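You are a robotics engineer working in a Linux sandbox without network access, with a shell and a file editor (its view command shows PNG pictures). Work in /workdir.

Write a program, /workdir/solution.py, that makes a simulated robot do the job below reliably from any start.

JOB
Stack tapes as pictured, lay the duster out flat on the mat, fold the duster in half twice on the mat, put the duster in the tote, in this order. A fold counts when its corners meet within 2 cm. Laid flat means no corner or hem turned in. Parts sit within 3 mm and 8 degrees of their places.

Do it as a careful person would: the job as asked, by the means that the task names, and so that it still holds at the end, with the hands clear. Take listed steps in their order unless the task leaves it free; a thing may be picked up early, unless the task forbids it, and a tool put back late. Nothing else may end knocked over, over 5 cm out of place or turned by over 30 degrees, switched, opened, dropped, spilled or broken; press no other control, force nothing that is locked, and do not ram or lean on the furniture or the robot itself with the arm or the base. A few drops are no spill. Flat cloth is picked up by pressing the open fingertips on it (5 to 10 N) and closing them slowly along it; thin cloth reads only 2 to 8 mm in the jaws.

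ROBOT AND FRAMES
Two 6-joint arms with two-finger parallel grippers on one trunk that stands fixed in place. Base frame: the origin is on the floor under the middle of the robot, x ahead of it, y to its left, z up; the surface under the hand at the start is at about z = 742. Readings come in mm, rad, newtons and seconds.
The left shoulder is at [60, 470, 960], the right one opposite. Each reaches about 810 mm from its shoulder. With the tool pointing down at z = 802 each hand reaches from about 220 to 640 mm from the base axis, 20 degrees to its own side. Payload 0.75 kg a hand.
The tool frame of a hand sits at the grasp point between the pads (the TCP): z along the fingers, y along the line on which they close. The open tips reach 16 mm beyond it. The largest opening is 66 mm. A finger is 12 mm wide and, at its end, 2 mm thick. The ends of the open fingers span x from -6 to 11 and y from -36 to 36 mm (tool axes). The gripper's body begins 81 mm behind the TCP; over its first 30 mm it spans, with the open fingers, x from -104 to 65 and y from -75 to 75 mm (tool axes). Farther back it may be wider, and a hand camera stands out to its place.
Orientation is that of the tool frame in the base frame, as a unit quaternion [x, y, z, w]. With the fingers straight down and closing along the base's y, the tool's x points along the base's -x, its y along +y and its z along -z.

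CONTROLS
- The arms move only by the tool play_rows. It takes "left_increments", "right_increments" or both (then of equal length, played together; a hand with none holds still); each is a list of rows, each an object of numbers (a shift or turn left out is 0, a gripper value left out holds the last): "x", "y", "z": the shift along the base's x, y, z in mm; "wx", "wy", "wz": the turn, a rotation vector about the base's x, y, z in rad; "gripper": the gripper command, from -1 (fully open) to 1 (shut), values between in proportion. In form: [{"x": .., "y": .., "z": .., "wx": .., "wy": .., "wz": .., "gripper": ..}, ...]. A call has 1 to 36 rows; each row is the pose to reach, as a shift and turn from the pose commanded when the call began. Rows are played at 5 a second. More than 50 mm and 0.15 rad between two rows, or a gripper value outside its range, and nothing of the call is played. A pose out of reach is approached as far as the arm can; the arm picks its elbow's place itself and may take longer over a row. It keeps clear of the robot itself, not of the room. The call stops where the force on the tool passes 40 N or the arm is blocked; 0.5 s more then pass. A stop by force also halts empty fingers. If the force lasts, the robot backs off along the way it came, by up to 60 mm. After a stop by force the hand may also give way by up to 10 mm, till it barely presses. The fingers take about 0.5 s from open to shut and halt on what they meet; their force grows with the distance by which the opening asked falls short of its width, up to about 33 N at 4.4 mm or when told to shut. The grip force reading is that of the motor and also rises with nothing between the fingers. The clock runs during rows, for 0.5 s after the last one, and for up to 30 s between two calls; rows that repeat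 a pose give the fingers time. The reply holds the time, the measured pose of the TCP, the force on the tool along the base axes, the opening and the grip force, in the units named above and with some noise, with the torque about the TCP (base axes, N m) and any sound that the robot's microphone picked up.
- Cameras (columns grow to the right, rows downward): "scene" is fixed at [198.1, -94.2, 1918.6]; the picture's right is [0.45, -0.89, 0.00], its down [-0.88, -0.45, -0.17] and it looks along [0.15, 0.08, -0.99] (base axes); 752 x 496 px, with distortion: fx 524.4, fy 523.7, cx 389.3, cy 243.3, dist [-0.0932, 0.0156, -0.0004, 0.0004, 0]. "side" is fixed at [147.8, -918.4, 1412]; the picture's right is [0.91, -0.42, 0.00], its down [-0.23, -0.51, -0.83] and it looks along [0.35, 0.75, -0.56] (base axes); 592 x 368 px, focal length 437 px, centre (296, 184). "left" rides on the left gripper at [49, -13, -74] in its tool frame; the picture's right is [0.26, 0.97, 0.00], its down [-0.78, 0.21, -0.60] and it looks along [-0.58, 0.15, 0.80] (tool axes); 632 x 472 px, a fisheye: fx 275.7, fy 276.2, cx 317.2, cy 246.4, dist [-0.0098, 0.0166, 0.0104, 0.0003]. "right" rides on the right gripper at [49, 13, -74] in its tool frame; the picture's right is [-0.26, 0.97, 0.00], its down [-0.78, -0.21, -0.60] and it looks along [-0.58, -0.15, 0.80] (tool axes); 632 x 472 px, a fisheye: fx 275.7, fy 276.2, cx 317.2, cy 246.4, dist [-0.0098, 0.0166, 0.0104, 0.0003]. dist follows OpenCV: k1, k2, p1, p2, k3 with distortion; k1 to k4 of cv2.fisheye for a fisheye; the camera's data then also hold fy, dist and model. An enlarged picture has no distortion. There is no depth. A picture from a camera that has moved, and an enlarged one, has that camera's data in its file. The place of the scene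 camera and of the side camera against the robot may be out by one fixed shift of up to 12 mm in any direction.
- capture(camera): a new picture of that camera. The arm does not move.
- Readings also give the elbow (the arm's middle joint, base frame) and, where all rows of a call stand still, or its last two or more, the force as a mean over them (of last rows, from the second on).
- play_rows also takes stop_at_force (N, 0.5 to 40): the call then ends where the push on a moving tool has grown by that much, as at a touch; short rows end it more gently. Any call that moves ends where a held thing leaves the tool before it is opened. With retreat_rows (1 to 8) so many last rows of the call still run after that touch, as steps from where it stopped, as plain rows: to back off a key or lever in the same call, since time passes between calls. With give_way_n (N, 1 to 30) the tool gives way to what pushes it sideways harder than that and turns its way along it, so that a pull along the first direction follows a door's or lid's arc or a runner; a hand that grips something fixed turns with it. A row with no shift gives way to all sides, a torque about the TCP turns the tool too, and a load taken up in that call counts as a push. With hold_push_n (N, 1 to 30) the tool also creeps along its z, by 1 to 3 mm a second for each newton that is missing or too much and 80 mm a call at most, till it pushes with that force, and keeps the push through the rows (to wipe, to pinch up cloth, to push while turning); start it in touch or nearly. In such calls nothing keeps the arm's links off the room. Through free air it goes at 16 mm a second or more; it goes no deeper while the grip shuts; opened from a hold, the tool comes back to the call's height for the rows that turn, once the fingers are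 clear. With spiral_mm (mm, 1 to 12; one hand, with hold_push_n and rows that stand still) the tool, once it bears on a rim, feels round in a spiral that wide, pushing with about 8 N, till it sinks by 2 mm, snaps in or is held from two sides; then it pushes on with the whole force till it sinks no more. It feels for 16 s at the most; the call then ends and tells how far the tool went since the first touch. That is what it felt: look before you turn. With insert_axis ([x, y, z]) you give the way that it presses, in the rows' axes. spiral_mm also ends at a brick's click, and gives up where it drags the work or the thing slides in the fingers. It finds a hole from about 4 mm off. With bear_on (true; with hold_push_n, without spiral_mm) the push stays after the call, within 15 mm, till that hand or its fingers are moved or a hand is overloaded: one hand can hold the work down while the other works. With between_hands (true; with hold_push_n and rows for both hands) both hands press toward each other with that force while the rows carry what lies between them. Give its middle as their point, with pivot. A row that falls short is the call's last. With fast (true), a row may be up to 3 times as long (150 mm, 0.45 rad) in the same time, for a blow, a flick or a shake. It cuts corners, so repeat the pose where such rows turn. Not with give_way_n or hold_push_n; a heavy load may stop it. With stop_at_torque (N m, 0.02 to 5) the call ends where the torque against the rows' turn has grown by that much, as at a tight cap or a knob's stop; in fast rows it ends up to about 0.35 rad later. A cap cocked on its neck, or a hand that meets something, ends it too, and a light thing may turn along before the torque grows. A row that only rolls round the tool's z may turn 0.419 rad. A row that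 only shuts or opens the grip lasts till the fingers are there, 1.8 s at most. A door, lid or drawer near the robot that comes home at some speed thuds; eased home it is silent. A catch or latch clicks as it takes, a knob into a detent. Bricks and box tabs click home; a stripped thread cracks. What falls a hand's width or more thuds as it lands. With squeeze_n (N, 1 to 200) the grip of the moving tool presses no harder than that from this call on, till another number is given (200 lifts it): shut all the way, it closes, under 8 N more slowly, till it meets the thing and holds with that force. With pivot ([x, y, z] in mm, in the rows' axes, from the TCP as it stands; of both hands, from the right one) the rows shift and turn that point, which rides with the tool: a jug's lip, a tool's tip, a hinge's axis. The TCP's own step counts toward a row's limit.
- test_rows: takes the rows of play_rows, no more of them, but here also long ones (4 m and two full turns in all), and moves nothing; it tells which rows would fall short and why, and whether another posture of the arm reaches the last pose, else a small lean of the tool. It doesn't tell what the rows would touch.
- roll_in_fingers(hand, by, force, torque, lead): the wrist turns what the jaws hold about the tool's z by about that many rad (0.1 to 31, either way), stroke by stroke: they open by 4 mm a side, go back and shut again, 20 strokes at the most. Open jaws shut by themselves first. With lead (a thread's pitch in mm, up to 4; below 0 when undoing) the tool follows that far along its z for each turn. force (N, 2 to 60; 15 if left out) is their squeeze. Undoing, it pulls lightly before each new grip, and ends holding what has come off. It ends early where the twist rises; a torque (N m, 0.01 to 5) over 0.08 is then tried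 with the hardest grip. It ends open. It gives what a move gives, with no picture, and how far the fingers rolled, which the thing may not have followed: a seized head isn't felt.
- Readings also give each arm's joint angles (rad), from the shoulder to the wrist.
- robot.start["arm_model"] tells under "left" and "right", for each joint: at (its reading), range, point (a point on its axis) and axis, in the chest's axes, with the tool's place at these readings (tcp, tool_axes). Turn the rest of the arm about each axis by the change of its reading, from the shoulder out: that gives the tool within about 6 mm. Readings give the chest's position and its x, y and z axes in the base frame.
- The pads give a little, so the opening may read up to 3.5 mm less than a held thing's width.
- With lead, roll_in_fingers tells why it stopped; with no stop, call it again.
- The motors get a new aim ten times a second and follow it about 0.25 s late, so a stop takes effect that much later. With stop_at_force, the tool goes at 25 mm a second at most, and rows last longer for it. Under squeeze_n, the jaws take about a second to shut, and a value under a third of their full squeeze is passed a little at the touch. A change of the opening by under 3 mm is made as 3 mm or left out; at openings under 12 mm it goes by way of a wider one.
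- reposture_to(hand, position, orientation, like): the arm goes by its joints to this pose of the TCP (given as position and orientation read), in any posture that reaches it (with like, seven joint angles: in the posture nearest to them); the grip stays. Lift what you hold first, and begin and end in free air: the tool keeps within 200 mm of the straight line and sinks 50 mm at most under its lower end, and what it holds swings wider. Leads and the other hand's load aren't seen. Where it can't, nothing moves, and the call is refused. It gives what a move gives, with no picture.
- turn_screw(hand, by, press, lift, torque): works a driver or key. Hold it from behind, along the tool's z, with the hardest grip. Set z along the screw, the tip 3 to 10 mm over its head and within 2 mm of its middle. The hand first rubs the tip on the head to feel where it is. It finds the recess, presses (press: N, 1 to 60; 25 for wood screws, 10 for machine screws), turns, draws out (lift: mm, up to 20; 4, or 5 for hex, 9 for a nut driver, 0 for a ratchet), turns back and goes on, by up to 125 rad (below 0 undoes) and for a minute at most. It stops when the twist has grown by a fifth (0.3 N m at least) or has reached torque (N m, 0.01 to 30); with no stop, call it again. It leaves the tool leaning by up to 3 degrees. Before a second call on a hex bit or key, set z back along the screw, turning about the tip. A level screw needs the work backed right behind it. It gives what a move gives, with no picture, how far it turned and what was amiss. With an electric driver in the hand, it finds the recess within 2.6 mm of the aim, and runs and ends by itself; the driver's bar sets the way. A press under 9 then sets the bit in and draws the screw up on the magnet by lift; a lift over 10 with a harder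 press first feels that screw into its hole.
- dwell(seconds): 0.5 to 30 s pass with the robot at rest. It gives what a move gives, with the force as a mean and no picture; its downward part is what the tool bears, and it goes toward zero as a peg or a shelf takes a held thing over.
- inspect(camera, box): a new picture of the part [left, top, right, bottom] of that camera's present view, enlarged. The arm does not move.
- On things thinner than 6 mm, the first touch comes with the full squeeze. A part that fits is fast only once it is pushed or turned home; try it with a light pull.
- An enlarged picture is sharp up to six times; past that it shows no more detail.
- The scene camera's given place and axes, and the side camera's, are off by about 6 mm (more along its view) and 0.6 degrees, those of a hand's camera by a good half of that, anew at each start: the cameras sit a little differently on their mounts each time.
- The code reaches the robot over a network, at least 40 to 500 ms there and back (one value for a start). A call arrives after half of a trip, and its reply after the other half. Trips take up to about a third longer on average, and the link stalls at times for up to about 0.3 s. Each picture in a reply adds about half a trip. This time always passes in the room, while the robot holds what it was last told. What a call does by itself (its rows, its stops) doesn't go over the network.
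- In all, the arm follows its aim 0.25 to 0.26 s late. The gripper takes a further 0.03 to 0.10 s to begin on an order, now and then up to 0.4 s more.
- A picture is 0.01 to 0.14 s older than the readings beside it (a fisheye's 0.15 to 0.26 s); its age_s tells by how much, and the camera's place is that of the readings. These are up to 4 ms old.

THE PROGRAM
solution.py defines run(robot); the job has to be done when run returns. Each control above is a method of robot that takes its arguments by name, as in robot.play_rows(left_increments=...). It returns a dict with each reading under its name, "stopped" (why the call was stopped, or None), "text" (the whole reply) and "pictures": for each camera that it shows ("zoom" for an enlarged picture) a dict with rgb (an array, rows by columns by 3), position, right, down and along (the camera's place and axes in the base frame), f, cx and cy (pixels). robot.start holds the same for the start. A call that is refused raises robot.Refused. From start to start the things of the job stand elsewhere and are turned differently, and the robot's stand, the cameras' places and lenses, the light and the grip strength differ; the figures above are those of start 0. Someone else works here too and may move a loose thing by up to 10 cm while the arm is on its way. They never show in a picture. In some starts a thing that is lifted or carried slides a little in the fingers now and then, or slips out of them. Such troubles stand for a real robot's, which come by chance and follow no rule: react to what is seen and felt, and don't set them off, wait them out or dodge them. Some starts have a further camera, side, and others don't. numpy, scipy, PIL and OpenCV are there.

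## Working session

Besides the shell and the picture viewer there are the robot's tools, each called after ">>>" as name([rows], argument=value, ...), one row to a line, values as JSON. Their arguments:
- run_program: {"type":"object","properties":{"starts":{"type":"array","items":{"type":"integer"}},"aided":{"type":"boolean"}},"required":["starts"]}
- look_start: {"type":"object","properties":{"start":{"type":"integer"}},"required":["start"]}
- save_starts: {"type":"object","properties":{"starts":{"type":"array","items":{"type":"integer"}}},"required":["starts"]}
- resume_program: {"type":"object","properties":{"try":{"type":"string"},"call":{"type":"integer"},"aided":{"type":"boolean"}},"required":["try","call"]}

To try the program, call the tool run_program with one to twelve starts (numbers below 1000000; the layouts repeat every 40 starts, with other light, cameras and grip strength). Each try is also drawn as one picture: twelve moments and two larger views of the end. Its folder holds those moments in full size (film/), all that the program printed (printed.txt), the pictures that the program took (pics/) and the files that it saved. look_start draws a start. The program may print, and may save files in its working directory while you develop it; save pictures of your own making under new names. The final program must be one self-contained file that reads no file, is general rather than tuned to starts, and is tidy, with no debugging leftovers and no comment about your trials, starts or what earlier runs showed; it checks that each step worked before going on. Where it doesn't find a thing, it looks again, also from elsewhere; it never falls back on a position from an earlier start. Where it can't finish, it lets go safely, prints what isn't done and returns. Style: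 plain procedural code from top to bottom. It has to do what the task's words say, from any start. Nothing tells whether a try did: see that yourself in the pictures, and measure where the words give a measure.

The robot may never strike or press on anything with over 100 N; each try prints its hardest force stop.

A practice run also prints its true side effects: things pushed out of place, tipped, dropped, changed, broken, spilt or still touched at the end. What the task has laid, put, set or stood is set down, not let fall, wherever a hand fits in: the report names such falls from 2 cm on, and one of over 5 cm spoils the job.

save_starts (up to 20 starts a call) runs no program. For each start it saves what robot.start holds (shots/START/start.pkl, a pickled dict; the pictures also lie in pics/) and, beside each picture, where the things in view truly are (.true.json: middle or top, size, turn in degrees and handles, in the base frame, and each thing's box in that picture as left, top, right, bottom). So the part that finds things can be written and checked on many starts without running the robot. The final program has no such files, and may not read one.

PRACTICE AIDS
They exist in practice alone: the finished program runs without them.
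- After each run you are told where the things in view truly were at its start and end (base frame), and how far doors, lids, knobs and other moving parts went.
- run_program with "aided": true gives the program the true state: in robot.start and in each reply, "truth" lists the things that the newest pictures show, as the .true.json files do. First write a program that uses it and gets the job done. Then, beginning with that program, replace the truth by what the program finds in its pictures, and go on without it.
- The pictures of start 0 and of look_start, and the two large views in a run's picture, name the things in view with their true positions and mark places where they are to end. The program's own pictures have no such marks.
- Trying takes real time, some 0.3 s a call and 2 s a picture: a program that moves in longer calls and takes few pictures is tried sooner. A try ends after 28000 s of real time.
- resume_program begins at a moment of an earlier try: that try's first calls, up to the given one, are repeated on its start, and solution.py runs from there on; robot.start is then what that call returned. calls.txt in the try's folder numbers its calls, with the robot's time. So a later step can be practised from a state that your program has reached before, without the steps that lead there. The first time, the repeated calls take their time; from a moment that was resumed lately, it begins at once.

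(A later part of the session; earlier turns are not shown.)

```bash
cd /workdir && cat src/e_tapes.py
```

```text
# ---------------------------------------------------------------- seeing the tapes and the tote

def colour_of(rgb):
    """A colour's name, by its hue, which glare does not change."""
    red, green, blue = rgb - rgb.min()
    if max(red, green, blue) < (0.38 if blue > green else 0.25) * (rgb.max() + 20):
        return "black"
    return "blue" if blue > max(red, green) else "green" if green > 2 * red else "red" if red > 2.5 * green else "yellow"


def circle(centre, radius, rotation=np.eye(3), count=48):
    angles = np.linspace(0, 2 * np.pi, count, endpoint=False)
    return centre + radius * np.column_stack([np.cos(angles), np.sin(angles), 0 * angles]) @ rotation.T


def colour_around(pic, centre):
    """The colour of most of the face of a tape whose top has this centre."""
    pixels = project(pic, circle(centre, 23.5))
    colours = np.column_stack([sample(smooth(pic["rgb"][..., i], 1), pixels) for i in range(3)])
    names = [colour_of(rgb) for rgb in colours if np.isfinite(rgb).all()] or [None]
    return max(set(names), key=names.count)


def core_shade(colours):
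    """Brightness in which a tape's cardboard core stands out from its face, whatever its colour."""
    return np.log(np.maximum(colours.min(-1), 0) + 15)


def peg_shade(colours):
    """Brightness in which the peg's top stands out from the chamfer round it."""
    return 3 * np.log(np.maximum(colours[..., :2].mean(-1), 0) + 15)


def tape_evidence(shade_at):
    """Along one radius: a core brighter than the hole, and either brighter than the face or a rim further out."""
    hole, core, face, rim, beyond = (shade_at(radius) for radius in (13.9, 16.7, 19.5, 26.5, 31.5))
    return np.clip(core - hole, -0.3, 0.3) + np.clip(np.maximum(core - face, abs(rim - beyond) - abs(face - rim)), -0.3, 0.3)


def held_tape_evidence(shade_at):
    """Along one radius: a core brighter than the face, whatever shows through the hole."""
    return np.clip(2 * (shade_at(16.7) - shade_at(19.3)), -0.6, 0.6)


def peg_evidence(shade_at):
    """Along one radius: an even top, a darker chamfer and then something else."""
    middle, top, chamfer, beyond = (shade_at(radius) for radius in (7.5, 10.0, 12.7, 15.6))
    return 1.3 * np.clip(top - chamfer - abs(middle - top), -0.3, 0.3) + 0.7 * np.minimum(abs(beyond - chamfer), 0.3)


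def find_rings(pic, shade, evidence, middle, half, z):
    """Centres of the round things on the level z near middle that give evidence all round, best first."""
    step, margin = 0.8, 42
    colours, origin = plan_view(pic, middle, np.add(half, margin * step), z, step)
    values = shade(smooth(colours, 0.6))
    rows, columns = np.subtract(values.shape, 2 * margin)

    def shifted(offset):
        row, column = margin + np.round(offset / step).astype(int)
        return values[row:row + rows, column:column + columns]

    score = smooth(np.mean([evidence(lambda radius: shifted(radius * heading(angle)))
                            for angle in np.linspace(0, 2 * np.pi, 24, endpoint=False)], axis=0), 0.8)
    peaks = np.argwhere((score > 0.33) & (score == cv2.dilate(score, np.ones((51, 51), np.uint8))))
    if DEV.get('scores') is not None: DEV['scores'].append(np.sort(score[score == cv2.dilate(score, np.ones((51, 51), np.uint8))])[::-1][:6])  # DEV
    return [at(origin + step * (peak + margin), z) for peak in sorted(peaks, key=lambda peak: -score[tuple(peak)])]


def fit_ring(pic, shade, radius, centre, rotation, freedoms):
    """Refine the pose of a circle that is bright within; freedoms lists the shifts (0 to 2) and turns (3 to 5) to vary."""
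    values = smooth(shade(pic["rgb"].astype(np.float32)), 1.0)

    def posed(free):
        change = np.zeros(6)
        change[freedoms] = free
        return centre + rotation @ change[:3], rotation @ turn(change[3:] / 20)

    def contrast(free):
        place, axes = posed(free)
        inner, outer = (sample(values, project(pic, circle(place, radius + gap, axes))) for gap in (-0.6, 0.6))
        return np.nan_to_num(np.tanh(1.5 * (inner - outer))).mean()

    free = np.zeros(len(freedoms))
    for size in (2.0, 0.7):
        simplex = np.vstack([free, free + size * np.eye(len(free))])
        free = minimize(lambda v: -contrast(v), free, method="Nelder-Mead",
                        options=dict(initial_simplex=simplex, xatol=0.03, fatol=1e-4)).x
    return (*posed(free), contrast(free))


def find_tapes(pic, middle, half, z=MAT_Z + TAPE_HEIGHT - 1):
    """The centre of each tape's top, by colour."""
    tapes = {}
    for centre in find_rings(pic, core_shade, tape_evidence, middle, half, z):
        tapes.setdefault(colour_around(pic, centre), centre)
    return tapes


def find_tote(pic):
    """The tote's middle and the yaw of its long side, or None."""
    colours, origin = plan_view(pic, on_mat(0, -335), 330, TOTE_RIM_Z, 2.0)
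    red, green, blue = np.moveaxis(colours, -1, 0)
    mask = ((blue - red > 0.3 * (blue + 15)) & (blue > green)).astype(np.uint8)
    mask = cv2.morphologyEx(mask, cv2.MORPH_OPEN, np.ones((2, 2), np.uint8))
    for contour in cv2.findContours(mask, cv2.RETR_EXTERNAL, cv2.CHAIN_APPROX_SIMPLE)[0]:
        middle, size, angle = cv2.minAreaRect((origin + 2 * contour[:, 0, ::-1] - 1).astype(np.float32))
        if max(size) > 200 and DEV.get('scores') is not None: DEV['scores'].append(np.round(size))  # DEV
        if np.allclose(sorted(size)[::-1], 2 * TOTE_HALF, atol=22):
            return np.array(middle), wrap(np.radians(angle + 90 * (size[1] > size[0])), np.pi)
    return None


def tote_point(x, y):
    middle, yaw = state["tote"]
    return middle + x * heading(yaw) + y * across(heading(yaw))


def see_tote():
    """Clear the view and note where the tote stands now."""
    park()
    for pic in (lambda: look("scene"), lambda: look_closely(at(on_mat(0, -335), MAT_Z), 330), lambda: look("right")):
        state["tote"] = find_tote(pic())
        if state["tote"]:
            return
    raise Unfinished("the tote was not found")


def is_stacked(level):
    """Whether the tape of this level shows on the peg."""
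    top = at(tote_point(-PEG_OFFSET, 0), TOTE_FLOOR_Z + (level + 1) * TAPE_HEIGHT)
    return colour_around(look_closely(top, 90), top) == TAPE_ORDER[level]


def see_tapes(colour):
    """The loose tapes, searched for until the one of this colour is among them."""
    tapes = {}
    for camera, y in (("scene", 330), ("scene", -160), ("left", 350), ("left", 80), ("right", -100), ("right", -335)):
        middle = at(on_mat(0, y), MAT_Z)
        if camera in HANDS:
            move({camera: [reaching(camera, at(on_mat(0, y), 940))]}, step=45, rest=2)
        found = find_tapes(look(camera) if camera in HANDS else look_closely(middle, 330), middle, (220, 290))
        tapes.update({name: top for name, top in found.items() if norm(top[:2] - tote_point(-PEG_OFFSET, 0)) > 30})
        park()
        if colour in tapes:
            return tapes
    raise Unfinished("the %s tape was not found" % colour)


# ---------------------------------------------------------------- stacking the tapes

def handover_spot():
    """A place on the mat that both hands reach."""
    return np.array([on_mat(-130, 0)[0], state["shoulder"]["right"][1] + 455])


def tape_grip(hand, top, obstacles):
    """The rotation in which the hand can take the tape with most room for its fingers, or None."""
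    obstacles = obstacles[norm(obstacles - top[:2]) > TAPE_RADIUS + 3]
    spot = at(handover_spot(), MAT_Z)
    needed = least_lean(hand, spot, outward(hand, spot), spare=30) if hand == "left" else 0.0
    options = []
    for twist in np.linspace(-1.5, 1.5, 21):
        yaw = outward(hand, top) + twist
        lean = least_lean(hand, at(top, MAT_Z), yaw, most=0.6, spare=14)
        if lean is not None:
            room = min(norm(obstacles - top[:2] - side * 36 * across(heading(yaw))).min() for side in (-1, 1))
            options.append((max(0, 17 - room) + 2 * abs(twist) + 5 * lean, yaw, max(lean, needed)))
    return tool(*min(options)[1:]) if options else None


def obstacles_round(colour, tapes):
    """Points on the outline of everything that a finger should not land on."""
    walls = [(-160, -115), (160, -115), (160, 115), (-160, 115), (-160, -115), (-70, -115), (-70, 115)]
    parts = [line(tote_point(*a), tote_point(*b), 60) for a, b in zip(walls, walls[1:])]
    parts.append(circle(at(tote_point(-PEG_OFFSET, 0), 0), TAPE_RADIUS)[:, :2])
    parts += [circle(top, TAPE_RADIUS)[:, :2] for name, top in tapes.items() if name != colour]
    duster = cloth_outline(state["scene"], on_mat(0, 100), (260, 560))
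    return np.vstack(parts + ([] if duster is None else [duster]))


def holds_tape(hand):
    return 50 < grip_width(hand) < 61


def held_tape(hand):
    """The pose of the held tape's top."""
    place, rotation = where(hand)
    return place + rotation @ state["held"][0], rotation @ state["held"][1]


def note_held_tape(hand, top, axes):
    place, rotation = where(hand)
    state["held"] = rotation.T @ (top - place), rotation.T @ axes


def measure_held_tape(hand, pic):
    """See how the tape sits in the fingers now."""
    top, axes = held_tape(hand)
    guesses = [centre for drop in (0, 4, 8, 12, -4)
               for centre in find_rings(pic, core_shade, held_tape_evidence, top, 14, top[2] - drop)[:1]]
    fits = [fit_ring(pic, core_shade, CORE_RADIUS, centre, axes, [0, 1, 2, 4]) for centre in guesses]
    if fits:
        note_held_tape(hand, *max(fits, key=lambda fit: fit[2])[:2])
    note('held', hand, len(fits), state['held'][0], np.degrees(np.arcsin(state['held'][1][0, 2])).round(1), [round(float(f[2]), 2) for f in fits])  # DEV


def tape_pose(hand, xy, z):
    """The hand's pose that holds the tape level over xy with its underside at z."""
    rotation = turn(outward(hand, xy) * UP) @ state["held"][1].T
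    return at(xy, z + TAPE_HEIGHT) - rotation @ state["held"][0], rotation


def carry_tape(hand, stops, step=30.0, rest=0, **options):
    """Take the tape through stops (xy, underside); tells whether it is still held."""
    move({hand: [tape_pose(hand, *stop) for stop in stops]}, step, rest, **options)
    return holds_tape(hand)


def underside(hand):
    return held_tape(hand)[0][2] - TAPE_HEIGHT


def pick_tape(hand, colour, tapes):
    """Grip the tape across its rim; tells whether that worked."""
    for _ in range(4):
        top = tapes[colour]
        rotation = tape_grip(hand, top, obstacles_round(colour, tapes))
        if rotation is None:
            return False
        route = [reaching(hand, at(top, 860), yaw_of(rotation))] if tip(hand)[2] > 860 else []
        move({hand: route + [tip_pose(top + 42 * UP, rotation)]}, rest=1, widths={hand: OPENING})
        seen = find_tapes(look(hand), top, 130)
        note('pick', hand, colour, top, seen.get(colour), 'twist %.2f' % wrap(yaw_of(rotation) - outward(hand, top)), 'lean %.2f' % norm(tilt_of(rotation)))  # DEV
        if colour not in seen:
            return False
        tapes.update(seen)
        if norm(seen[colour] - top) < 10:
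            break
    else:
        return False
    top = tapes[colour]
    grip = at(top[:2] + 1.5 * heading(outward(hand, top)), top[2] - 15)
    trust_reading(hand)
    move({hand: [tip_pose(grip + 25 * UP, rotation)]}, step=12, rest=1)
    settle({hand: tip_pose(grip + 23 * UP, rotation)}, 2.0, 5.0, 2)
    trust_reading(hand)
    move({hand: [tip_pose(grip, rotation)]}, step=12, rest=1)
    show(hand, 'round tape %s' % grip)  # DEV
    if tip(hand)[2] > grip[2] + 6:
        return False
    set_grip({hand: 0.0}, 3)
    note_held_tape(hand, top, turn(yaw_of(rotation) * UP))
    return holds_tape(hand)


def lower_tape(hand, xy, z):
    """Lower the held tape until its underside rests at z; tells whether it got there."""
    for _ in range(3):
        state["aim"][hand][0][2] = read_pose(hand)[0][2]
        if not carry_tape(hand, [(xy, z - 1.5)], 10, 1, stop_at_force=20):
            return False
        show(hand, 'lowered %.1f' % (underside(hand) - z))  # DEV
        if underside(hand) < z + 3:
            return True
    return False


def hand_over_tape():
    """The left hand sets its tape down where the right one reaches it."""
    spot, here = handover_spot(), held_tape("left")[0][:2]
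    if not carry_tape("left", [(here, MAT_Z + 50), ((spot[0], 0.7 * here[1] + 0.3 * spot[1]), MAT_Z + 42), (spot, MAT_Z + 30)], rest=1):
        return False
    measure_held_tape("left", look("left"))
    return lower_tape("left", spot, MAT_Z) or holds_tape("left")


def find_peg():
    """With a tape in the right hand, look straight down on the peg; its place, or None."""
    rough = tote_point(-PEG_OFFSET, 0)
    view, here = rough + 45 * heading(outward("right", rough)), held_tape("right")[0][:2]
    beside = view + unit(here - view) * min(norm(here - view), 170)
    way = [(here, MAT_Z + 50), (beside, MAT_Z + 60)] if underside("right") < PEG_TOP_Z else []
    if not carry_tape("right", way + [(beside if way else here, PEG_TOP_Z + 35), (view, PEG_TOP_Z + 24)], rest=1):
        return None
    pic = look("right")
    measure_held_tape("right", pic)
    keep_pic('peg', pic)  # DEV
    for centre in find_rings(pic, peg_shade, peg_evidence, rough, 20, PEG_TOP_Z):
        return fit_ring(pic, peg_shade, PEG_TOP_RADIUS, centre, np.eye(3), [0, 1])[0][:2]
    return None


def thread_tape(level):
    """Slide the right hand's tape down the peg onto the stack; tells whether it got there."""
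    for _ in range(4):
        peg = find_peg()
        note('peg', peg, tote_point(-PEG_OFFSET, 0))  # DEV
        if not holds_tape("right"):
            return False
        if peg is None:
            carry_tape("right", [(on_mat(-100, -100), PEG_TOP_Z + 30)])
            state["tote"] = find_tote(look("scene")) or state["tote"]
            continue
        trust_reading("right")
        carry_tape("right", [(peg, PEG_TOP_Z + 12)], 20, 1)
        settle({"right": tape_pose("right", peg, PEG_TOP_Z + 7)}, 1.2, 4.0, 3)
        trust_reading("right")
        note('over peg', held_tape('right')[0] - at(peg, PEG_TOP_Z + 19))  # DEV
        if not carry_tape("right", [(peg, PEG_TOP_Z - 12)], 7, 1, stop_at_force=15):
            return False
        note('on peg', held_tape('right')[0] - at(peg, PEG_TOP_Z + 19)); show('right')  # DEV
        if underside("right") < PEG_TOP_Z - 7 and lower_tape("right", peg, TOTE_FLOOR_Z + level * TAPE_HEIGHT):
            return True
        carry_tape("right", [(held_tape("right")[0][:2], PEG_TOP_Z + 40)], 15)
    if holds_tape("right"):
        carry_tape("right", [(handover_spot(), PEG_TOP_Z + 30), (handover_spot(), MAT_Z + 25)])
        lower_tape("right", handover_spot(), MAT_Z)
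    return False


def leave_tape(hand):
    """Open the hand and lift it straight off."""
    if grip_width(hand) < 62:
        set_grip({hand: OPENING}, 2)
    here, yaw = tip(hand), yaw_of(aimed(hand)[1])
    move({hand: [raised(aimed(hand), 40), reaching(hand, at(here, max(here[2] + 40, 875)), yaw)]}, step=25)


def stack_tape(level):
    colour = TAPE_ORDER[level]
    for _ in range(8):
        see_tote()
        if is_stacked(level):
            return
        state["scene"] = look("scene")
        tapes = see_tapes(colour)
        top = tapes[colour]
        if least_lean("right", at(top, MAT_Z), outward("right", top), most=0.2, spare=8) is None:
            passed = pick_tape("left", colour, tapes) and hand_over_tape()
            leave_tape("left")
            if not passed:
                continue
            tapes[colour] = at(handover_spot(), MAT_Z + TAPE_HEIGHT)
            park()
        if pick_tape("right", colour, tapes):
            thread_tape(level)
        leave_tape("right")
    raise Unfinished("the %s tape could not be put on the peg" % colour)
```

```bash
cd /workdir && cat src/f_cloth.py
```

```text
# ---------------------------------------------------------------- seeing the duster

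def yellowness(colours):
    red, green, blue = np.moveaxis(colours, -1, 0)
    return (np.minimum(red, 1.15 * green) - blue) / (np.maximum(red, green) + 20) * (green > 0.5 * red)


def cloth_outline(pic, middle, half, z=MAT_Z + 2):
    """The outline of the largest yellow patch, anticlockwise with a point every mm, or None."""
    colours, origin = plan_view(pic, middle, half, z, 1.0)
    mask = (smooth(yellowness(colours), 0.8) > 0.3).astype(np.uint8)
    mask = cv2.morphologyEx(mask, cv2.MORPH_OPEN, np.ones((3, 3), np.uint8))
    contours = cv2.findContours(mask, cv2.RETR_EXTERNAL, cv2.CHAIN_APPROX_NONE)[0]
    if not contours or max(map(cv2.contourArea, contours)) < 6000:
        return None
    points = max(contours, key=cv2.contourArea)[:, 0, ::-1] + origin
    if cv2.contourArea(points.astype(np.float32), True) < 0:
        points = points[::-1]
    points = gaussian_filter1d(points, 1.2, axis=0, mode="wrap")
    closed = np.vstack([points, points[:1]])
    run = np.r_[0, np.cumsum(norm(np.diff(closed, axis=0)))]
    return np.column_stack([np.interp(np.arange(0, run[-1], 1.0), run, closed[:, i]) for i in (0, 1)])


def see_duster():
    """Clear the view and return the duster's outline."""
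    park()
    for camera in ("scene", "scene", "left", "right"):
        rough = cloth_outline(look(camera), on_mat(0, 60), (280, 600))
        if rough is None:
            continue
        middle = (rough.min(0) + rough.max(0)) / 2
        radius = norm(rough - middle).max() + 25
        pic = look_closely(at(middle, MAT_Z), radius)
        outline = cloth_outline(pic, middle, radius)
        if outline is not None:
            log_cloth(pic, outline)  # DEV
            return outline
    raise Unfinished("the duster was not found")


def openness(outline):
    """The share of the whole duster's area that the outline holds."""
    return cv2.contourArea(outline.astype(np.float32)) / DUSTER_SIDE ** 2


def angles_along(outline, span):
    """The inner angle at each point of the outline, between the points span mm before and after it."""
    before, after = np.roll(outline, span, 0) - outline, np.roll(outline, -span, 0) - outline
    return (bearing(before.T) - bearing(after.T)) % (2 * np.pi)


def find_corners(outline, widest=2.2):
    """Indices of the outline's convex corners."""
    angles = angles_along(outline, 14)
    return np.flatnonzero((angles < widest) & (angles == minimum_filter1d(angles, 25, mode="wrap")))


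def stretch(outline, first, last):
    """The part of the outline from one index to another."""
    return np.roll(outline, -first, 0)[:(last - first) % len(outline) + 1]


def bulge(points):
    """How far points stray from the line between the first and the last."""
    return abs((points - points[0]) @ across(unit(points[-1] - points[0]))).max()


def spot_at(outline, index, inset=20.0):
    """A place to pinch just inside the outline, and the direction that leads inward there."""
    point, before, after = (outline[(index + step) % len(outline)] for step in (0, -28, 28))
    inward = unit(unit(before - point) + unit(after - point) + 0.5 * across(unit(after - before)))
    return point + inset * inward, inward


def fit_box(outline):
    """The corners, anticlockwise, where the four main sides of a roughly oblong outline meet."""
    corners = cv2.boxPoints(cv2.minAreaRect(outline.astype(np.float32))).astype(float)
    corners = corners if cv2.contourArea(corners.astype(np.float32), True) > 0 else corners[::-1]
    for _ in range(2):
        ends = [norm(outline - corner).argmin() for corner in corners]
        lines = []
        for first, last in zip(ends, np.roll(ends, -1)):
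            side = stretch(outline, first, last)
            side = side[len(side) // 7:len(side) - len(side) // 7]
            if len(side) < 20:
                return corners
            lines.append(cv2.fitLine(side.astype(np.float32), cv2.DIST_HUBER, 0, 0.01, 0.01).reshape(2, 2))
        for k in range(4):
            (way, point), (next_way, next_point) = lines[k - 1], lines[k]
            if abs(across(next_way) @ way) > 0.5:
                corners[k] = point + way * (across(next_way) @ (next_point - point)) / (across(next_way) @ way)
    return corners


def box_misfit(outline, corners):
    """How far the outline stays from each corner, and how far it strays from the sides."""
    polygon = corners.astype(np.float32)
    strays = [abs(cv2.pointPolygonTest(polygon, (float(x), float(y)), True)) for x, y in outline[::3]]
    return np.array([norm(outline - corner).min() for corner in corners]), max(strays)


def from_mat(points):
    """Places in the mat's own axes."""
    middle, yaw = state["mat"]
    return (np.asarray(points)[..., :2] - middle) @ np.array([heading(yaw), across(heading(yaw))]).T


def lies_flat(outline):
    """Whether the outline is the whole square, with every corner out."""
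    corners = fit_box(outline)
    gaps, stray = box_misfit(outline, corners)
    sides = norm(corners - np.roll(corners, 1, 0))
    note('flat? open %.3f' % openness(outline), 'sides', sides, 'gaps', gaps, 'stray %.1f' % stray, 'at', from_mat(corners).round().tolist())  # DEV
    return openness(outline) > 0.95 and sides.min() > 0.965 * DUSTER_SIDE and gaps.max() < 8 and stray < 7


# ---------------------------------------------------------------- handling the duster

def pinch_rotation(hand, xy, yaw):
    """A rotation near yaw (or its reverse) with which both fingertips reach the table at xy, or None."""
    ahead = outward(hand, xy)
    twist = wrap(yaw - ahead, np.pi)
    options = []
    for share in np.linspace(1, 0, 7):
        lean = least_lean(hand, at(xy, MAT_Z), ahead + share * twist, spare=8)
        if lean is not None:
            options.append((lean + 0.35 * (1 - share) * abs(twist), ahead + share * twist, lean))
    return tool(*min(options)[1:]) if options else None


def can_pinch(hand, xy, most=0.76):
    return least_lean(hand, at(xy, MAT_Z), outward(hand, xy), most=most, spare=8) is not None


def pinch(spots, width=30.0, push=7.0):
    """Pinch up the cloth at spots (hand: (xy, direction of the ridge)); the hands stay down."""
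    rotations = {hand: pinch_rotation(hand, xy, bearing(ridge)) for hand, (xy, ridge) in spots.items()}
    move({hand: [reaching(hand, at(xy, MAT_Z + 130), yaw_of(rotations[hand])), tip_pose(at(xy, MAT_Z + 70), rotations[hand])]
          for hand, (xy, _) in spots.items()}, widths={hand: width for hand in spots})
    for height in (34, 14, 2):
        for hand in spots:
            trust_reading(hand)
        move({hand: [tip_pose(at(xy, MAT_Z + height), rotations[hand])] for hand, (xy, _) in spots.items()}, step=12)
    play({hand: [aimed(hand)] * 6 for hand in spots}, hold_push_n=push)
    steps = np.r_[np.arange(width - 5, 12, -5), 0]
    play({hand: [aimed(hand)] * len(steps) for hand in spots}, {hand: steps for hand in spots}, hold_push_n=push)
    set_grip({hand: 0.0 for hand in spots}, 2)
    for hand in spots: log_pinch(hand, spots[hand], rotations[hand])  # DEV


def carry(routes, yaws, step=25.0, rest=0):
    """Take the fingertips through points (hand: list), turning the hands evenly to yaws on the way."""
    poses = {}
    for hand, points in routes.items():
        place, rotation = aimed(hand)
        start = outward(hand, place) + wrap(yaw_of(rotation) - outward(hand, place))
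        shares = np.arange(1, len(points) + 1) / len(points)
        poses[hand] = []
        for point, share in zip(points, shares):
            twist = np.clip(start + share * (yaws[hand] - start) - outward(hand, point), -2.5, 2.5)
            poses[hand].append(reaching(hand, point, outward(hand, point) + twist))
    return move(poses, step, rest)


def hand_yaw(hand):
    """The hand's yaw, counted from its arm's bearing so that it tells how far the wrist is wound."""
    place, rotation = aimed(hand)
    return outward(hand, place) + wrap(yaw_of(rotation) - outward(hand, place))


def let_go(hands, width=32.0):
    """Open the fingers slowly, which smooths the pinched ridge, and lift the hands off."""
    steps = np.linspace(14, width, 4)
    play({hand: [aimed(hand)] * len(steps) for hand in hands}, {hand: steps for hand in hands})
    carry({hand: [tip(hand) + 80 * UP] for hand in hands}, {hand: hand_yaw(hand) for hand in hands}, 20)


def hang_and_trail(spot):
    """Lift the duster by one spot until it hangs free and trail it down leftward, which lays a corner bare."""
    x = on_mat(-70, 0)[0]
    start = next(at((x, y), MAT_Z + 405) for y in np.arange(on_mat(0, -160)[1], 400, 10)
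                 if least_lean("left", at((x, y), MAT_Z + 405), 0, outward("left", (x, y)), 1.15, 8) is not None)
    end = at(start[:2] + (25, 460), MAT_Z + 8)
    pinch({"left": spot})
    yaw = hand_yaw("left") + bearing(start - end) - bearing(spot[1])
    yaws = {"left": outward("left", end) + np.clip(wrap(yaw - outward("left", end)), -1.8, 1.8)}
    top = at(spot[0] + 0.3 * (start[:2] - spot[0]), start[2])
    carry({"left": line(tip("left"), top, 4) + line(top, start, 4)}, yaws, 35, 5)
    carry({"left": line(start, end, 8)}, yaws)
    let_go(["left"])


def fetch(spot):
    """The right hand draws the duster to where the left one reaches it."""
    pinch({"right": spot})
    goal = at((on_mat(-60, 0)[0], 90), MAT_Z + 8)
    carry({"right": [tip("right") + 160 * UP, goal + 160 * UP, goal]}, {"right": outward("right", goal)})
    let_go(["right"])


def pull(hand):
    """The force across the arm's plane, where the joints' friction hardly shows."""
    force = np.array(state["reading"].get(hand + "_mean force", state["reading"][hand + "_wrist_force"]))
    return -SIDE[hand] * force[:2] @ across(heading(outward(hand, tip(hand))))


def hands_apart(middle, direction, span):
    """The two hands' points, span apart about middle, the left one along direction."""
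    return {hand: middle + at(SIDE[hand] * span / 2 * direction, 0) for hand in HANDS}


def carry_both(stages, yaws, step=25.0, rest=0):
    return carry({hand: [stage[hand] for stage in stages] for hand in HANDS}, yaws, step, rest)


def spread(spots, by_corners):
    """Lift the duster by two spots (hand: (xy, inward)), draw it taut and trail it down over the mat."""
    pinch(spots)
    held = tip("left") - tip("right")
    middle, span = (tip("left") + tip("right")) / 2, norm(held[:2]) - 8
    sideways = across(heading(state["mat"][1]))
    swing = wrap(bearing(sideways) - bearing(held))
    yaws = {hand: hand_yaw(hand) + swing for hand in HANDS}
    body = spots["left"][1] + spots["right"][1]
    away = not by_corners or body @ across(held) > 0
    side = np.clip(-state["mat"][0][1], -25, 25)
    depth = 285 if by_corners else 255
    high = at(on_mat(-40, side if by_corners else max(side, 0)), MAT_Z + depth + 35)
    carry_both([hands_apart(at(middle[:2] + share ** 2 * (high - middle)[:2], MAT_Z + (depth + 35) * min(1, 1.3 * share)),
                            heading(bearing(held) + swing * share ** 2), span) for share in np.linspace(0.15, 1, 7)], yaws, 30, 3)
    while pull("left") + pull("right") < 3.5 and span < 420:
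        span += 10
        carry_both([hands_apart(high, sideways, span)], yaws, 30, 2)
    note('taut', round(span), round(norm(tip('left') - tip('right')), 1), 'pull %.1f %.1f' % (pull('left'), pull('right')), grip_width('left'), grip_width('right'), 'away', away, 'swing %.2f' % swing)  # DEV
    span = norm(tip("left") - tip("right")) - 3
    side = max(side, span / 2 - 180)

    def furthest(limit, height, most):
        return next(x for x in range(limit, -200, -5) if all(
            least_lean(hand, point, yaws[hand], outward(hand, point), most, 8) is not None
            for hand, point in hands_apart(at(on_mat(x, side), MAT_Z + height), sideways, span).items()))

    first, last = (-190, furthest(125 if by_corners else 110, 0, 0.72)) if away else (furthest(180, depth, 1.2), -150)
    start, end = at(on_mat(first, side), MAT_Z + depth), at(on_mat(last, side), MAT_Z + 5)
    carry_both([hands_apart(point, sideways, span) for point in line(high, start + 25 * UP, 3)], yaws, 25, 5)
    carry_both([hands_apart(point, sideways, span) for point in line(start, end, 8)], yaws, 25, 1)
    for hand in HANDS: show(hand, 'down %d %d' % (first, last))  # DEV
    let_go(HANDS)


def share_out(first, second):
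    """The two spots dealt to the hands in the way that suits them best, with its cost; or None."""
    options = []
    for left, right in ((first, second), (second, first)):
        swing = abs(wrap(bearing(left[0] - right[0]) - np.pi / 2))
        if swing < 1.9 and can_pinch("left", left[0]) and can_pinch("right", right[0]):
            options.append((swing, dict(left=left, right=right)))
    return min(options, key=lambda option: option[0]) if options else None


def hem_spots(outline):
    """Spots at two corners that have a whole straight hem between them, or None."""
    corners = find_corners(outline, 2.0)
    angles = angles_along(outline, 30)
    options = []
    for first in corners:
        for last in corners:
            hem = stretch(outline, first, last)
            length = norm(hem[-1] - hem[0])
            if not 0.88 < length / DUSTER_SIDE < 1.06 or len(hem) > 1.2 * length or bulge(hem) > 24:
                continue
            dealt = share_out(spot_at(outline, first), spot_at(outline, last))
            if dealt:
                doubt = abs(length - 0.99 * DUSTER_SIDE) / 10 + bulge(hem) / 8 + abs(angles[[first, last]] - np.pi / 2).sum() / 0.3
                options.append((doubt + 0.5 * dealt[0], dealt[1]))
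    note('hems', np.round(sorted(o[0] for o in options), 1))  # DEV
    return min(options, key=lambda option: option[0])[1] if options else None


def slant_spots(outline):
    """Where the outline spans a diagonal: a spot at one end, and one on a hem some way short of the other."""
    thinned = outline[::2]
    lengths = norm(thinned[:, None] - thinned[None])
    ends = 2 * np.array(np.unravel_index(lengths.argmax(), lengths.shape))
    note('diameter', lengths.max().round())  # DEV
    if lengths.max() < 1.28 * DUSTER_SIDE:
        return None
    options = []
    for corner, opposite in (ends, ends[::-1]):
        axis = unit(outline[opposite] - outline[corner])
        for step in (-110, -90, -70, 70, 90, 110):
            index = (opposite + step) % len(outline)
            aside = abs((outline[index] - outline[opposite]) @ across(axis))
            dealt = share_out(spot_at(outline, corner), spot_at(outline, index, 14))
            if dealt and aside > 0.5 * abs(step):
                crooked = bulge(stretch(outline, *((opposite, index) if step > 0 else (index, opposite))))
                options.append((abs(aside / abs(step) - 0.71) * 100 + 2 * crooked - 0.3 * aside + 5 * dealt[0], dealt[1]))
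    return min(options, key=lambda option: option[0])[1] if options else None


def loose_end(hand, outline, spurned):
    """The spot within the hand's reach that is most likely a corner, or None."""
    middle = outline.mean(0)
    angles = angles_along(outline, 20)
    merit = norm(outline - middle) - 25 * abs(angles - np.pi / 2)
    for place in spurned:
        merit -= 150 * (norm(outline - place) < 70)
    for index in np.argsort(-merit)[::3]:
        if can_pinch(hand, spot_at(outline, index)[0], 0.64):
            return spot_at(outline, index)
    return None


def lay_flat():
    """Open the duster step by step until it lies flat on the mat; its outline."""
    history, spurned = [], []
    for _ in range(9):
        outline = see_duster()
        if lies_flat(outline):
            return outline
        spots = hem_spots(outline) if openness(outline) > 0.53 else None
        slant = None if spots or history[-1:] == ["slant"] else slant_spots(outline)
        history.append("hem" if spots else "slant" if slant else "hang")
        note('ACTION', history[-1])  # DEV
        if spots or slant:
            spread(spots or slant, bool(spots))
            spurned = []
        elif loose_end("left", outline, spurned):
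            hang_and_trail(loose_end("left", outline, spurned))
            spurned = [state["aim"]["left"][0][:2]]
        elif loose_end("right", outline, []):
            fetch(loose_end("right", outline, []))
        else:
            break
    raise Unfinished("the duster could not be laid flat")
```

```bash
cd /workdir && cat viewc.py vp.py t4.py mont.py; ls runs; ls runs/010_start3 runs/010_start3/pics | head -80; grep -E "ACTION|pinch|taut|flat\?|hems|said|stopped|diameter" runs/010_start0/notes.txt | cut -c1-220
```

```text
import sys,glob,pickle,cv2,numpy as np
import solution as s
from mont import mont
def load(f):
    d=pickle.load(open(f,'rb')); d['pic']['rgb']=cv2.imdecode(d['pic']['png'],1); return d
def draw(f,half=(230,300),step=1.3,mid=None):
    d=load(f); o=d.get('outline'); m=(o.min(0)+o.max(0))/2 if mid is None else mid
    im,org=s.plan_view(d['pic'],m,half,744,step); im=np.maximum(im,0); im=np.ascontiguousarray(np.clip(im*230/np.percentile(im,99),0,255).astype(np.uint8)[::-1,::-1,::-1])
    P=lambda p:(int(im.shape[1]-1-(p[1]-org[1])/step),int(im.shape[0]-1-(p[0]-org[0])/step))
    for k,c in enumerate(d.get('corners',[])): cv2.circle(im,P(c),3,(0,0,255),-1)
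    for c in d.get('marks',[]): cv2.circle(im,P(c),6,(255,0,0),1)
    cv2.putText(im,f.split('/')[-2][4:]+' '+f.split('/')[-1][:3]+' '+str(d['truth'].get('duster',{}).get('lies_open',''))+' '+str(d.get('tag') or ''),(3,14),0,.45,(255,255,0),1)
    return im,P,d
if __name__=='__main__':
    cols=int(sys.argv[1]); h=int(sys.argv[2]); step=float(sys.argv[3])
    mont([draw(f,(h,h),step)[0] for f in sys.argv[4:]],'tmp/m.png',cols)
import sys,glob,cv2,numpy as np
from viewc import load
from mont import mont
ims=[]
for f in sys.argv[3:]:
    d=load(f); im=d['pic']['rgb'][:,:,::-1].astype(np.float32); im=np.ascontiguousarray(np.clip(im*235/np.percentile(im,99.5),0,255).astype(np.uint8))
    cv2.putText(im,f.split('/')[-2][4:]+' '+f.split('/')[-1][:-4],(3,20),0,.7,(255,255,0),2); ims.append(im)
mont(ims,'tmp/m.png',int(sys.argv[1]),int(sys.argv[2]) or None)
import glob,cv2,numpy as np, solution as s, pickle,sys
from viewc import load,draw
from mont import mont
s.state['reading']={}; s.DEV['log']=sys.stdout
ims=[]
for f in sys.argv[1:]:
    st=sorted(glob.glob(f.rsplit('/',1)[0]+'/*_state.pkl'))[0]; s.state.update(pickle.load(open(st,'rb'))[0])
    im,P,d=draw(f,(230,230),1.5); o=d['outline']
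    s.lies_flat(o); h=s.hem_spots(o) if s.openness(o)>.53 else None; sl=s.slant_spots(o); le=s.loose_end('left',o,[])
    for sp,col in ((h,(0,255,0)),(sl,(255,0,0)),({'left':le},(255,0,255))):
        for k,v in (sp or {}).items():
            cv2.circle(im,P(v[0]),7,col,2 if k=='left' else 1); cv2.line(im,P(v[0]),P(v[0]+20*v[1]),col,1)
    ims.append(im)
mont(ims,'tmp/m.png',5)
import sys, cv2, numpy as np, os
def mont(files, out, cols=3, w=None):
    ims=[cv2.imread(f) if isinstance(f,str) else f for f in files]
    if w: ims=[cv2.resize(i,(w,int(i.shape[0]*w/i.shape[1])),interpolation=cv2.INTER_AREA) for i in ims]
    H=max(i.shape[0] for i in ims); W=max(i.shape[1] for i in ims)
    rows=(len(ims)+cols-1)//cols
    o=np.zeros((rows*H,cols*W,3),np.uint8)
    for k,i in enumerate(ims):
        i=i.copy()
        if isinstance(files[k],str): cv2.putText(i,os.path.basename(files[k])[:-4],(3,14),0,0.5,(255,255,0),1)
        o[k//cols*H:k//cols*H+i.shape[0],k%cols*W:k%cols*W+i.shape[1]]=i
    cv2.imwrite(out,o)
if __name__=='__main__':
    mont(sys.argv[4:],sys.argv[1],int(sys.argv[2]),int(sys.argv[3]) or None)
002_start0
003_start0
003_start1
003_start17
003_start3
004_start0
004_start1
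004_start17
004_start3
005_start0
005_start1
005_start10
005_start17
005_start3
005_start7
006_start10
007_start0
007_start11
007_start17
007_start2
007_start4
007_start5
007_start6
007_start8
008_start0
008_start1
008_start10
008_start17
008_start3
008_start4
008_start5
008_start6
008_start7
009_start4
009_start6
010_start0
010_start1
010_start10
010_start12
010_start17
010_start3
010_start5
010_start7
runs/010_start3:
052_peg.pkl
085_peg.pkl
calls.txt
film
film.png
notes.txt
pics
printed.txt
solution.py

runs/010_start3/pics:
000_left.json
000_left.png
000_right.json
000_right.png
000_scene.json
000_scene.png
000_side.json
000_side.png
002_scene.json
002_scene.png
003_zoom.json
003_zoom.png
005_left.json
005_left.png
008_left.json
008_left.png
010_left.json
010_left.png
013_left.json
013_left.png
015_left.json
015_left.png
018_left.json
018_left.png
022_right.json
022_right.png
024_right.json
024_right.png
027_right.json
027_right.png
029_right.json
029_right.png
032_right.json
032_right.png
034_right.json
034_right.png
037_scene.json
037_scene.png
038_zoom.json
038_zoom.png
039_scene.json
039_scene.png
040_zoom.json
040_zoom.png
042_left.json
042_left.png
049_left.json
049_left.png
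057_right.json
057_right.png
064_right.json
064_right.png
076_scene.json
076_scene.png
077_zoom.json
077_zoom.png
078_scene.json
078_scene.png
079_zoom.json
079_zoom.png
080_scene.json
080_scene.png
081_zoom.json
081_zoom.png
083_left.json
083_left.png
090_left.json
090_left.png
[176 253s 231r] flat? open 0.274 sides [161.1 120.4 181.  214.1] gaps [10.9  6.4 45.   2.7] stray 31.3 at [[-3.0, 265.0], [114.0, 237.0], [259.0, 345.0], [57.0, 415.0]]
[176 253s 231r] diameter 228.0
[176 253s 231r] ACTION hang
[183 270s 268r] pinch left [ 24.7 274.1] off [ 1.2 -2.5  1.2] ridge -0.00 lean 0.00 w 5.0 corner [ 36.3 138.1]
[190 290s 313r] flat? open 0.550 sides [319.6 289.5 326.  276.3] gaps [ 23.2  61.2 150.2  35.9] stray 119.8 at [[-180.0, 171.0], [49.0, -6.0], [166.0, 298.0], [-54.0, 465.0]]
[190 290s 313r] hems []
[190 290s 313r] diameter 397.0
[190 290s 313r] ACTION slant
[197 308s 350r] pinch left [-52.7 409.5] off [ 1.8 -0.8  1.4] ridge 0.00 lean 0.00 w 2.5 corner [ 41.9 176.7]
[197 308s 350r] pinch right [-78.6 107.7] off [-1.2  1.8  4. ] ridge 0.00 lean 0.00 w 6.1 corner [74.8 89.1]
[203 319s 378r] taut 343 331.4 pull 1.8 2.3 2.5 1.8 away True swing 0.10
[210 333s 410r] flat? open 0.613 sides [316.1 105.2 351.3 237.3] gaps [6.2 4.5 3.6 3.6] stray 40.2 at [[13.0, -191.0], [109.0, -149.0], [113.0, 202.0], [-102.0, 103.0]]
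[210 333s 410r] hems [5.1]
[210 333s 410r] ACTION hem
[217 351s 439r] pinch left [-80.6  97.3] off [ 2.4 -2.8  2.7] ridge 0.00 lean 0.00 w 0.0 corner [ 20.9 137.1]
[217 351s 439r] pinch right [  25.7 -169.2] off [-0.3  2.2  3.5] ridge 0.00 lean 0.00 w 5.0 corner [ 19.7 155.6]
[218 351s 445r] stopped: stopped in row 4 (left hand): the held thing left the tool; the commanded pose is now the measured one
[233 372s 526r] taut 423 412.5 pull 0.6 0.3 0.0 1.8 away False swing -0.38
[240 388s 569r] flat? open 0.373 sides [181.1 331.3 225.1 285.9] gaps [ 16.2  14.4  61.8 129.1] stray 99.5 at [[-178.0, -178.0], [149.0, -230.0], [149.0, -5.0], [-137.0, -2.0]]
[240 388s 569r] diameter 325.0
[240 388s 569r] ACTION hang
[247 405s 599r] pinch right [-142.6 -163.4] off [-0.6  1.5  3.8] ridge 0.00 lean 0.00 w 5.0 corner [ 22.1 205.7]
[253 420s 629r] flat? open 0.326 sides [ 89.8 213.1 175.1 251.4] gaps [15.9  2.7  2.1 16.1] stray 21.8 at [[-58.0, 253.0], [-114.0, 47.0], [43.0, -28.0], [26.0, 222.0]]
[253 420s 629r] diameter 297.0
[253 420s 629r] ACTION hang
[260 433s 651r] pinch left [-36.2 225.3] off [ 0.9 -2.9  6.3] ridge 0.00 lean 0.00 w 7.6 corner [ 50.4 185.8]
[267 457s 705r] flat? open 0.358 sides [311.5 177.  326.4  72.7] gaps [28.4 39.6 13.2 10.8] stray 35.8 at [[-126.0, 144.0], [44.0, 96.0], [-20.0, 416.0], [-82.0, 453.0]]
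[267 457s 705r] diameter 339.0
[267 457s 705r] ACTION hang
[274 469s 723r] pinch left [ -6.9 127.1] off [ 2.5 -0.6  3.3] ridge 0.00 lean 0.00 w 2.2 corner [ 27.6 130.5]
[281 488s 763r] flat? open 0.354 sides [324.7 240.6 480.3  29.9] gaps [ 3.1 90.7  4.4  9. ] stray 28.1 at [[-156.0, 127.0], [-14.0, -66.0], [-36.0, 413.0], [-56.0, 436.0]]
[281 488s 763r] diameter 425.0
[281 488s 763r] ACTION slant
[288 503s 790r] pinch left [-50.6 407.8] off [ 0.2  0.3 -1.3] ridge 0.00 lean 0.00 w 2.2 corner [ 17.8 281.1]
[288 503s 790r] pinch right [-125.7   99.8] off [-3.1  4.1  5.3] ridge 0.00 lean 0.00 w 0.0 corner [ 90.9 108.7]
[301 522s 831r] taut 426 422.0 pull 0.4 0.4 2.2 0.0 away True swing 0.25
[308 536s 861r] flat? open 0.312 sides [211.  163.7 181.4 139.4] gaps [21.8 18.7  7.4  7.3] stray 45.8 at [[-190.0, 188.0], [-48.0, 108.0], [92.0, 224.0], [-18.0, 310.0]]
[308 536s 861r] ACTION hang
[315 552s 894r] pinch left [104.3 235. ] off [-0.4  0.4 -0.9] ridge 0.00 lean 0.00 w 2.2 corner [ 26.6 243.4]
[322 570s 936r] flat? open 0.390 sides [373.3 177.8 453.8 137.5] gaps [17.1 74.5 85.9 41.1] stray 66.4 at [[-173.0, 78.0], [-31.0, -29.0], [38.0, 419.0], [-97.0, 444.0]]
[322 570s 936r] diameter 425.0
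[322 570s 936r] ACTION slant
[328 580s 952r] stopped: stopped in row 3 (left hand): the held thing left the tool; the commanded pose is now the measured one
[329 584s 957r] pinch left [-56.4 415.9] off [ 1.6  0.8 -0.8] ridge 0.00 lean 0.00 w 2.2 corner [ 21.1 275.3]
[329 584s 957r] pinch right [-141.5   76.7] off [0.9 3.8 4.7] ridge 0.00 lean 0.00 w 0.0 corner [ 76.5 119.4]
[330 584s 961r] stopped: stopped in row 4 (right hand): the held thing left the tool; the commanded pose is now the measured one
[339 598s 988r] taut 429 420.1 pull 0.7 -0.1 1.8 0.0 away True swing 0.25
```

```bash
cd /workdir && python3 viewc.py 5 230 1.5 runs/010_start0/*_cloth.pkl
```

```text
(no output)
```

View /workdir/tmp/m.png

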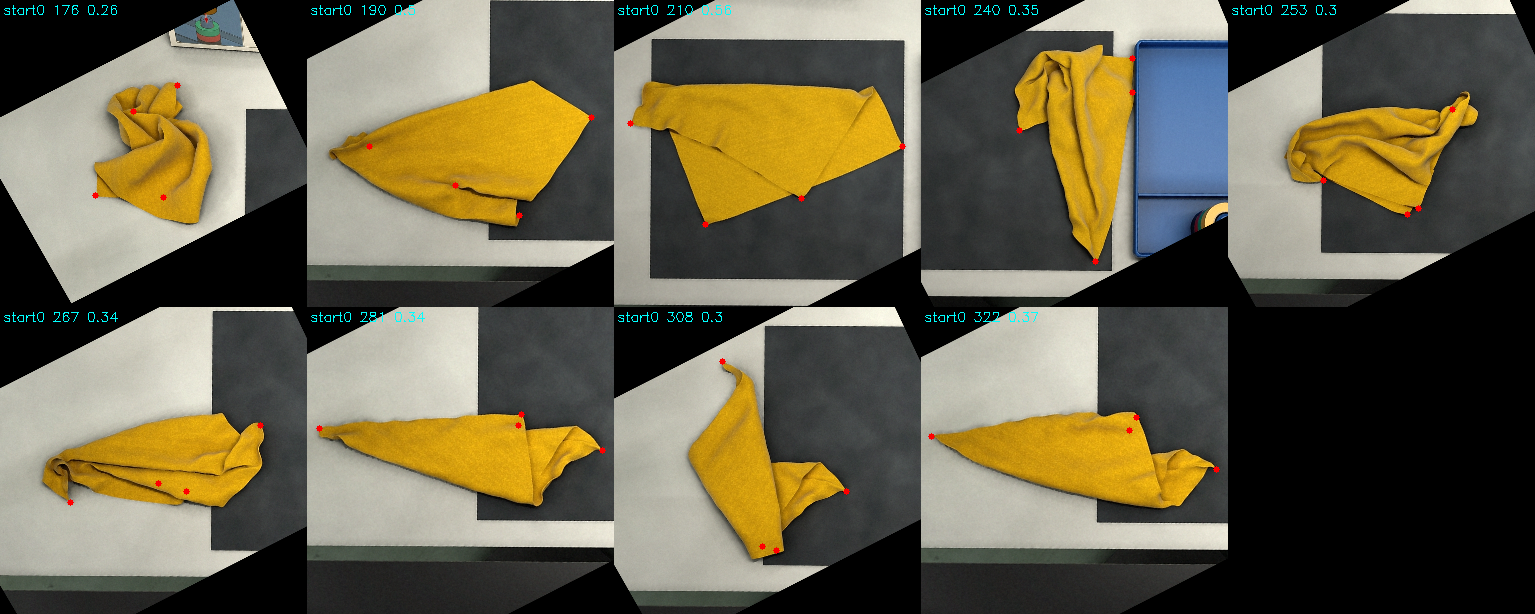

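```bash
cd /workdir && for s in 1 7; do echo == $s; grep -E "ACTION|pinch|taut|said|stopped" runs/010_start$s/notes.txt | cut -c1-170; done; python3 viewc.py 5 230 1.5 runs/010_start1/*_cloth.pkl runs/010_start7/*_cloth.pkl
```

```text
== 1
[164 250s 209r] ACTION hang
[171 262s 230r] pinch left [102.4 426. ] off [ 3.  -0.8  3.5] ridge 0.00 lean 0.00 w 2.0 corner [13.8 59. ]
[178 283s 273r] ACTION hang
[185 301s 303r] pinch left [-120.8   61.8] off [ 2.  -3.8  3.2] ridge 0.00 lean 0.00 w 2.7 corner [26.8 42.6]
[186 301s 307r] stopped: stopped in row 4 (left hand): the held thing left the tool; the commanded pose is now the measured one
[193 319s 323r] ACTION hang
[200 337s 350r] pinch left [-119.8   58.1] off [ 1.5 -0.3  3.6] ridge 0.00 lean 0.00 w 4.3 corner [20.2 46. ]
[208 359s 397r] ACTION slant
[215 382s 436r] pinch left [-41.6 393.4] off [ 3.6 -0.4  1.2] ridge 0.00 lean 0.00 w 5.9 corner [  7.1 259. ]
[215 382s 436r] pinch right [-9.4 64.6] off [1.2 5.  5.4] ridge -0.46 lean 0.36 w 0.0 corner [83.7 94.3]
[216 382s 440r] stopped: stopped in row 5 (right hand): the held thing left the tool; the commanded pose is now the measured one
[227 400s 473r] taut 427 418.5 pull 0.2 0.2 2.0 0.0 away True swing -0.09
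[234 414s 501r] ACTION hang
[241 432s 527r] pinch left [102.3 218.8] off [ 4.5 -1.4  2.4] ridge 0.00 lean 0.24 w 5.9 corner [ 18.8 253.4]
[248 451s 567r] ACTION slant
[255 474s 604r] pinch left [-55.9 398.4] off [ 2.7 -0.1  1.2] ridge 0.00 lean 0.00 w 8.2 corner [  9.6 254.1]
[255 474s 604r] pinch right [-38.   72.1] off [-0.6  3.1  5.1] ridge -0.43 lean 0.24 w 1.2 corner [66.4 72.9]
[256 474s 608r] stopped: stopped in row 4 (right hand): the held thing left the tool; the commanded pose is now the measured one
[267 492s 637r] taut 425 416.9 pull 0.1 0.1 4.3 0.4 away True swing -0.05
[274 512s 674r] ACTION hang
[281 529s 700r] pinch left [ 95.7 227.2] off [ 4.2 -2.7  2.3] ridge 0.00 lean 0.20 w 10.5 corner [ 16.4 199.9]
[288 548s 737r] ACTION slant
[294 559s 751r] stopped: stopped in row 2 (left hand): the held thing left the tool; the commanded pose is now the measured one
[295 561s 753r] pinch left [-42.3 388.6] off [-0.7  0.2  0. ] ridge 0.00 lean 0.00 w 2.0 corner [ 16.8 231.5]
[295 561s 753r] pinch right [-137.6   88.3] off [2.1 0.4 4.5] ridge 0.00 lean 0.00 w 1.2 corner [79.6 96.4]
[304 576s 782r] taut 386 360.5 pull 2.1 2.6 2.0 1.2 away True swing 0.30
[311 590s 809r] ACTION hem
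[318 609s 837r] pinch left [-106.4   57.4] off [ 1.2 -3.6  3.4] ridge 0.00 lean 0.00 w 4.3 corner [ 18.9 107. ]
[318 609s 837r] pinch right [  36.3 -179.1] off [1.  2.2 3.7] ridge 0.00 lean 0.00 w 0.0 corner [ 23.1 171.6]
[335 633s 917r] taut 423 420.6 pull -0.1 0.0 2.0 0.0 away False swing -0.55
== 7
[118 180s 139r] stopped: stopped in row 7 (right hand): the held thing left the tool; the commanded pose is now the measured one
[178 260s 221r] ACTION hang
[185 273s 243r] pinch left [ 14.2 326.3] off [ 3.5 -4.   2.3] ridge 0.00 lean 0.00 w 2.5 corner [ 19.4 159.1]
[192 293s 291r] ACTION slant
[199 311s 324r] pinch left [-57.4 331.3] off [ 0.9 -0.8  2.4] ridge 0.00 lean 0.00 w 4.4 corner [ 19.6 195.3]
[199 311s 324r] pinch right [-122.6   -2.1] off [-2.   5.6  4.3] ridge 0.00 lean 0.00 w 1.1 corner [43.6 49.3]
[206 323s 350r] taut 386 374.6 pull 2.6 1.8 2.9 1.1 away True swing 0.21
[213 337s 381r] ACTION hang
[220 354s 404r] pinch left [ 66.9 204.6] off [-0.  -3.2  2.2] ridge 0.00 lean 0.00 w 3.8 corner [ 15.2 210.6]
[227 373s 440r] ACTION slant
[234 390s 469r] pinch left [-41.8 313.7] off [ 5.4 -3.4  1.4] ridge 0.00 lean 0.00 w 4.9 corner [ 19.2 264.5]
[234 390s 469r] pinch right [-83.7 -22.3] off [-0.3  1.1  3.1] ridge 0.00 lean 0.00 w 4.4 corner [58.9 99.8]
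[235 390s 473r] stopped: stopped in row 4 (right hand): the held thing left the tool; the commanded pose is now the measured one
[245 406s 499r] taut 427 419.0 pull 0.7 -0.5 2.5 0.0 away True swing 0.14
[252 430s 543r] ACTION hang
[259 447s 571r] pinch left [109.8 230.7] off [ 2.1 -2.6  1.9] ridge 0.00 lean 0.00 w 4.6 corner [  8.9 215.3]
[266 466s 607r] ACTION slant
[273 484s 635r] pinch left [-51.7 333. ] off [-1.5 -0.5  0.3] ridge 0.00 lean 0.00 w 2.7 corner [ 17.1 280.9]
[273 484s 635r] pinch right [-87.5   5.6] off [0.2 1.7 3.1] ridge 0.00 lean 0.00 w 5.7 corner [57.  76.7]
[280 496s 661r] taut 379 364.3 pull 2.6 1.5 2.7 2.3 away True swing 0.10
[287 510s 691r] ACTION hang
[294 528s 719r] pinch left [106.1 181.5] off [-1.3 -0.7  2.4] ridge 0.24 lean 0.16 w 7.0 corner [ 25.  276.8]
[301 546s 756r] ACTION slant
[308 560s 773r] pinch left [-46.6 327.6] off [1.6 0.3 0.1] ridge 0.00 lean 0.00 w 2.5 corner [ 19.4 260.5]
[308 560s 773r] pinch right [-81.4 -12.3] off [ 0.5 -0.2  3.1] ridge 0.00 lean 0.00 w 2.3 corner [72.2 91.9]
[314 570s 797r] taut 384 368.5 pull 2.5 1.4 2.5 2.3 away True swing 0.10
[321 584s 828r] ACTION hang
[328 601s 850r] pinch left [106.1 182.2] off [-1.6 -0.4  2.5] ridge 0.22 lean 0.16 w 3.0 corner [ 25.  269.9]
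```

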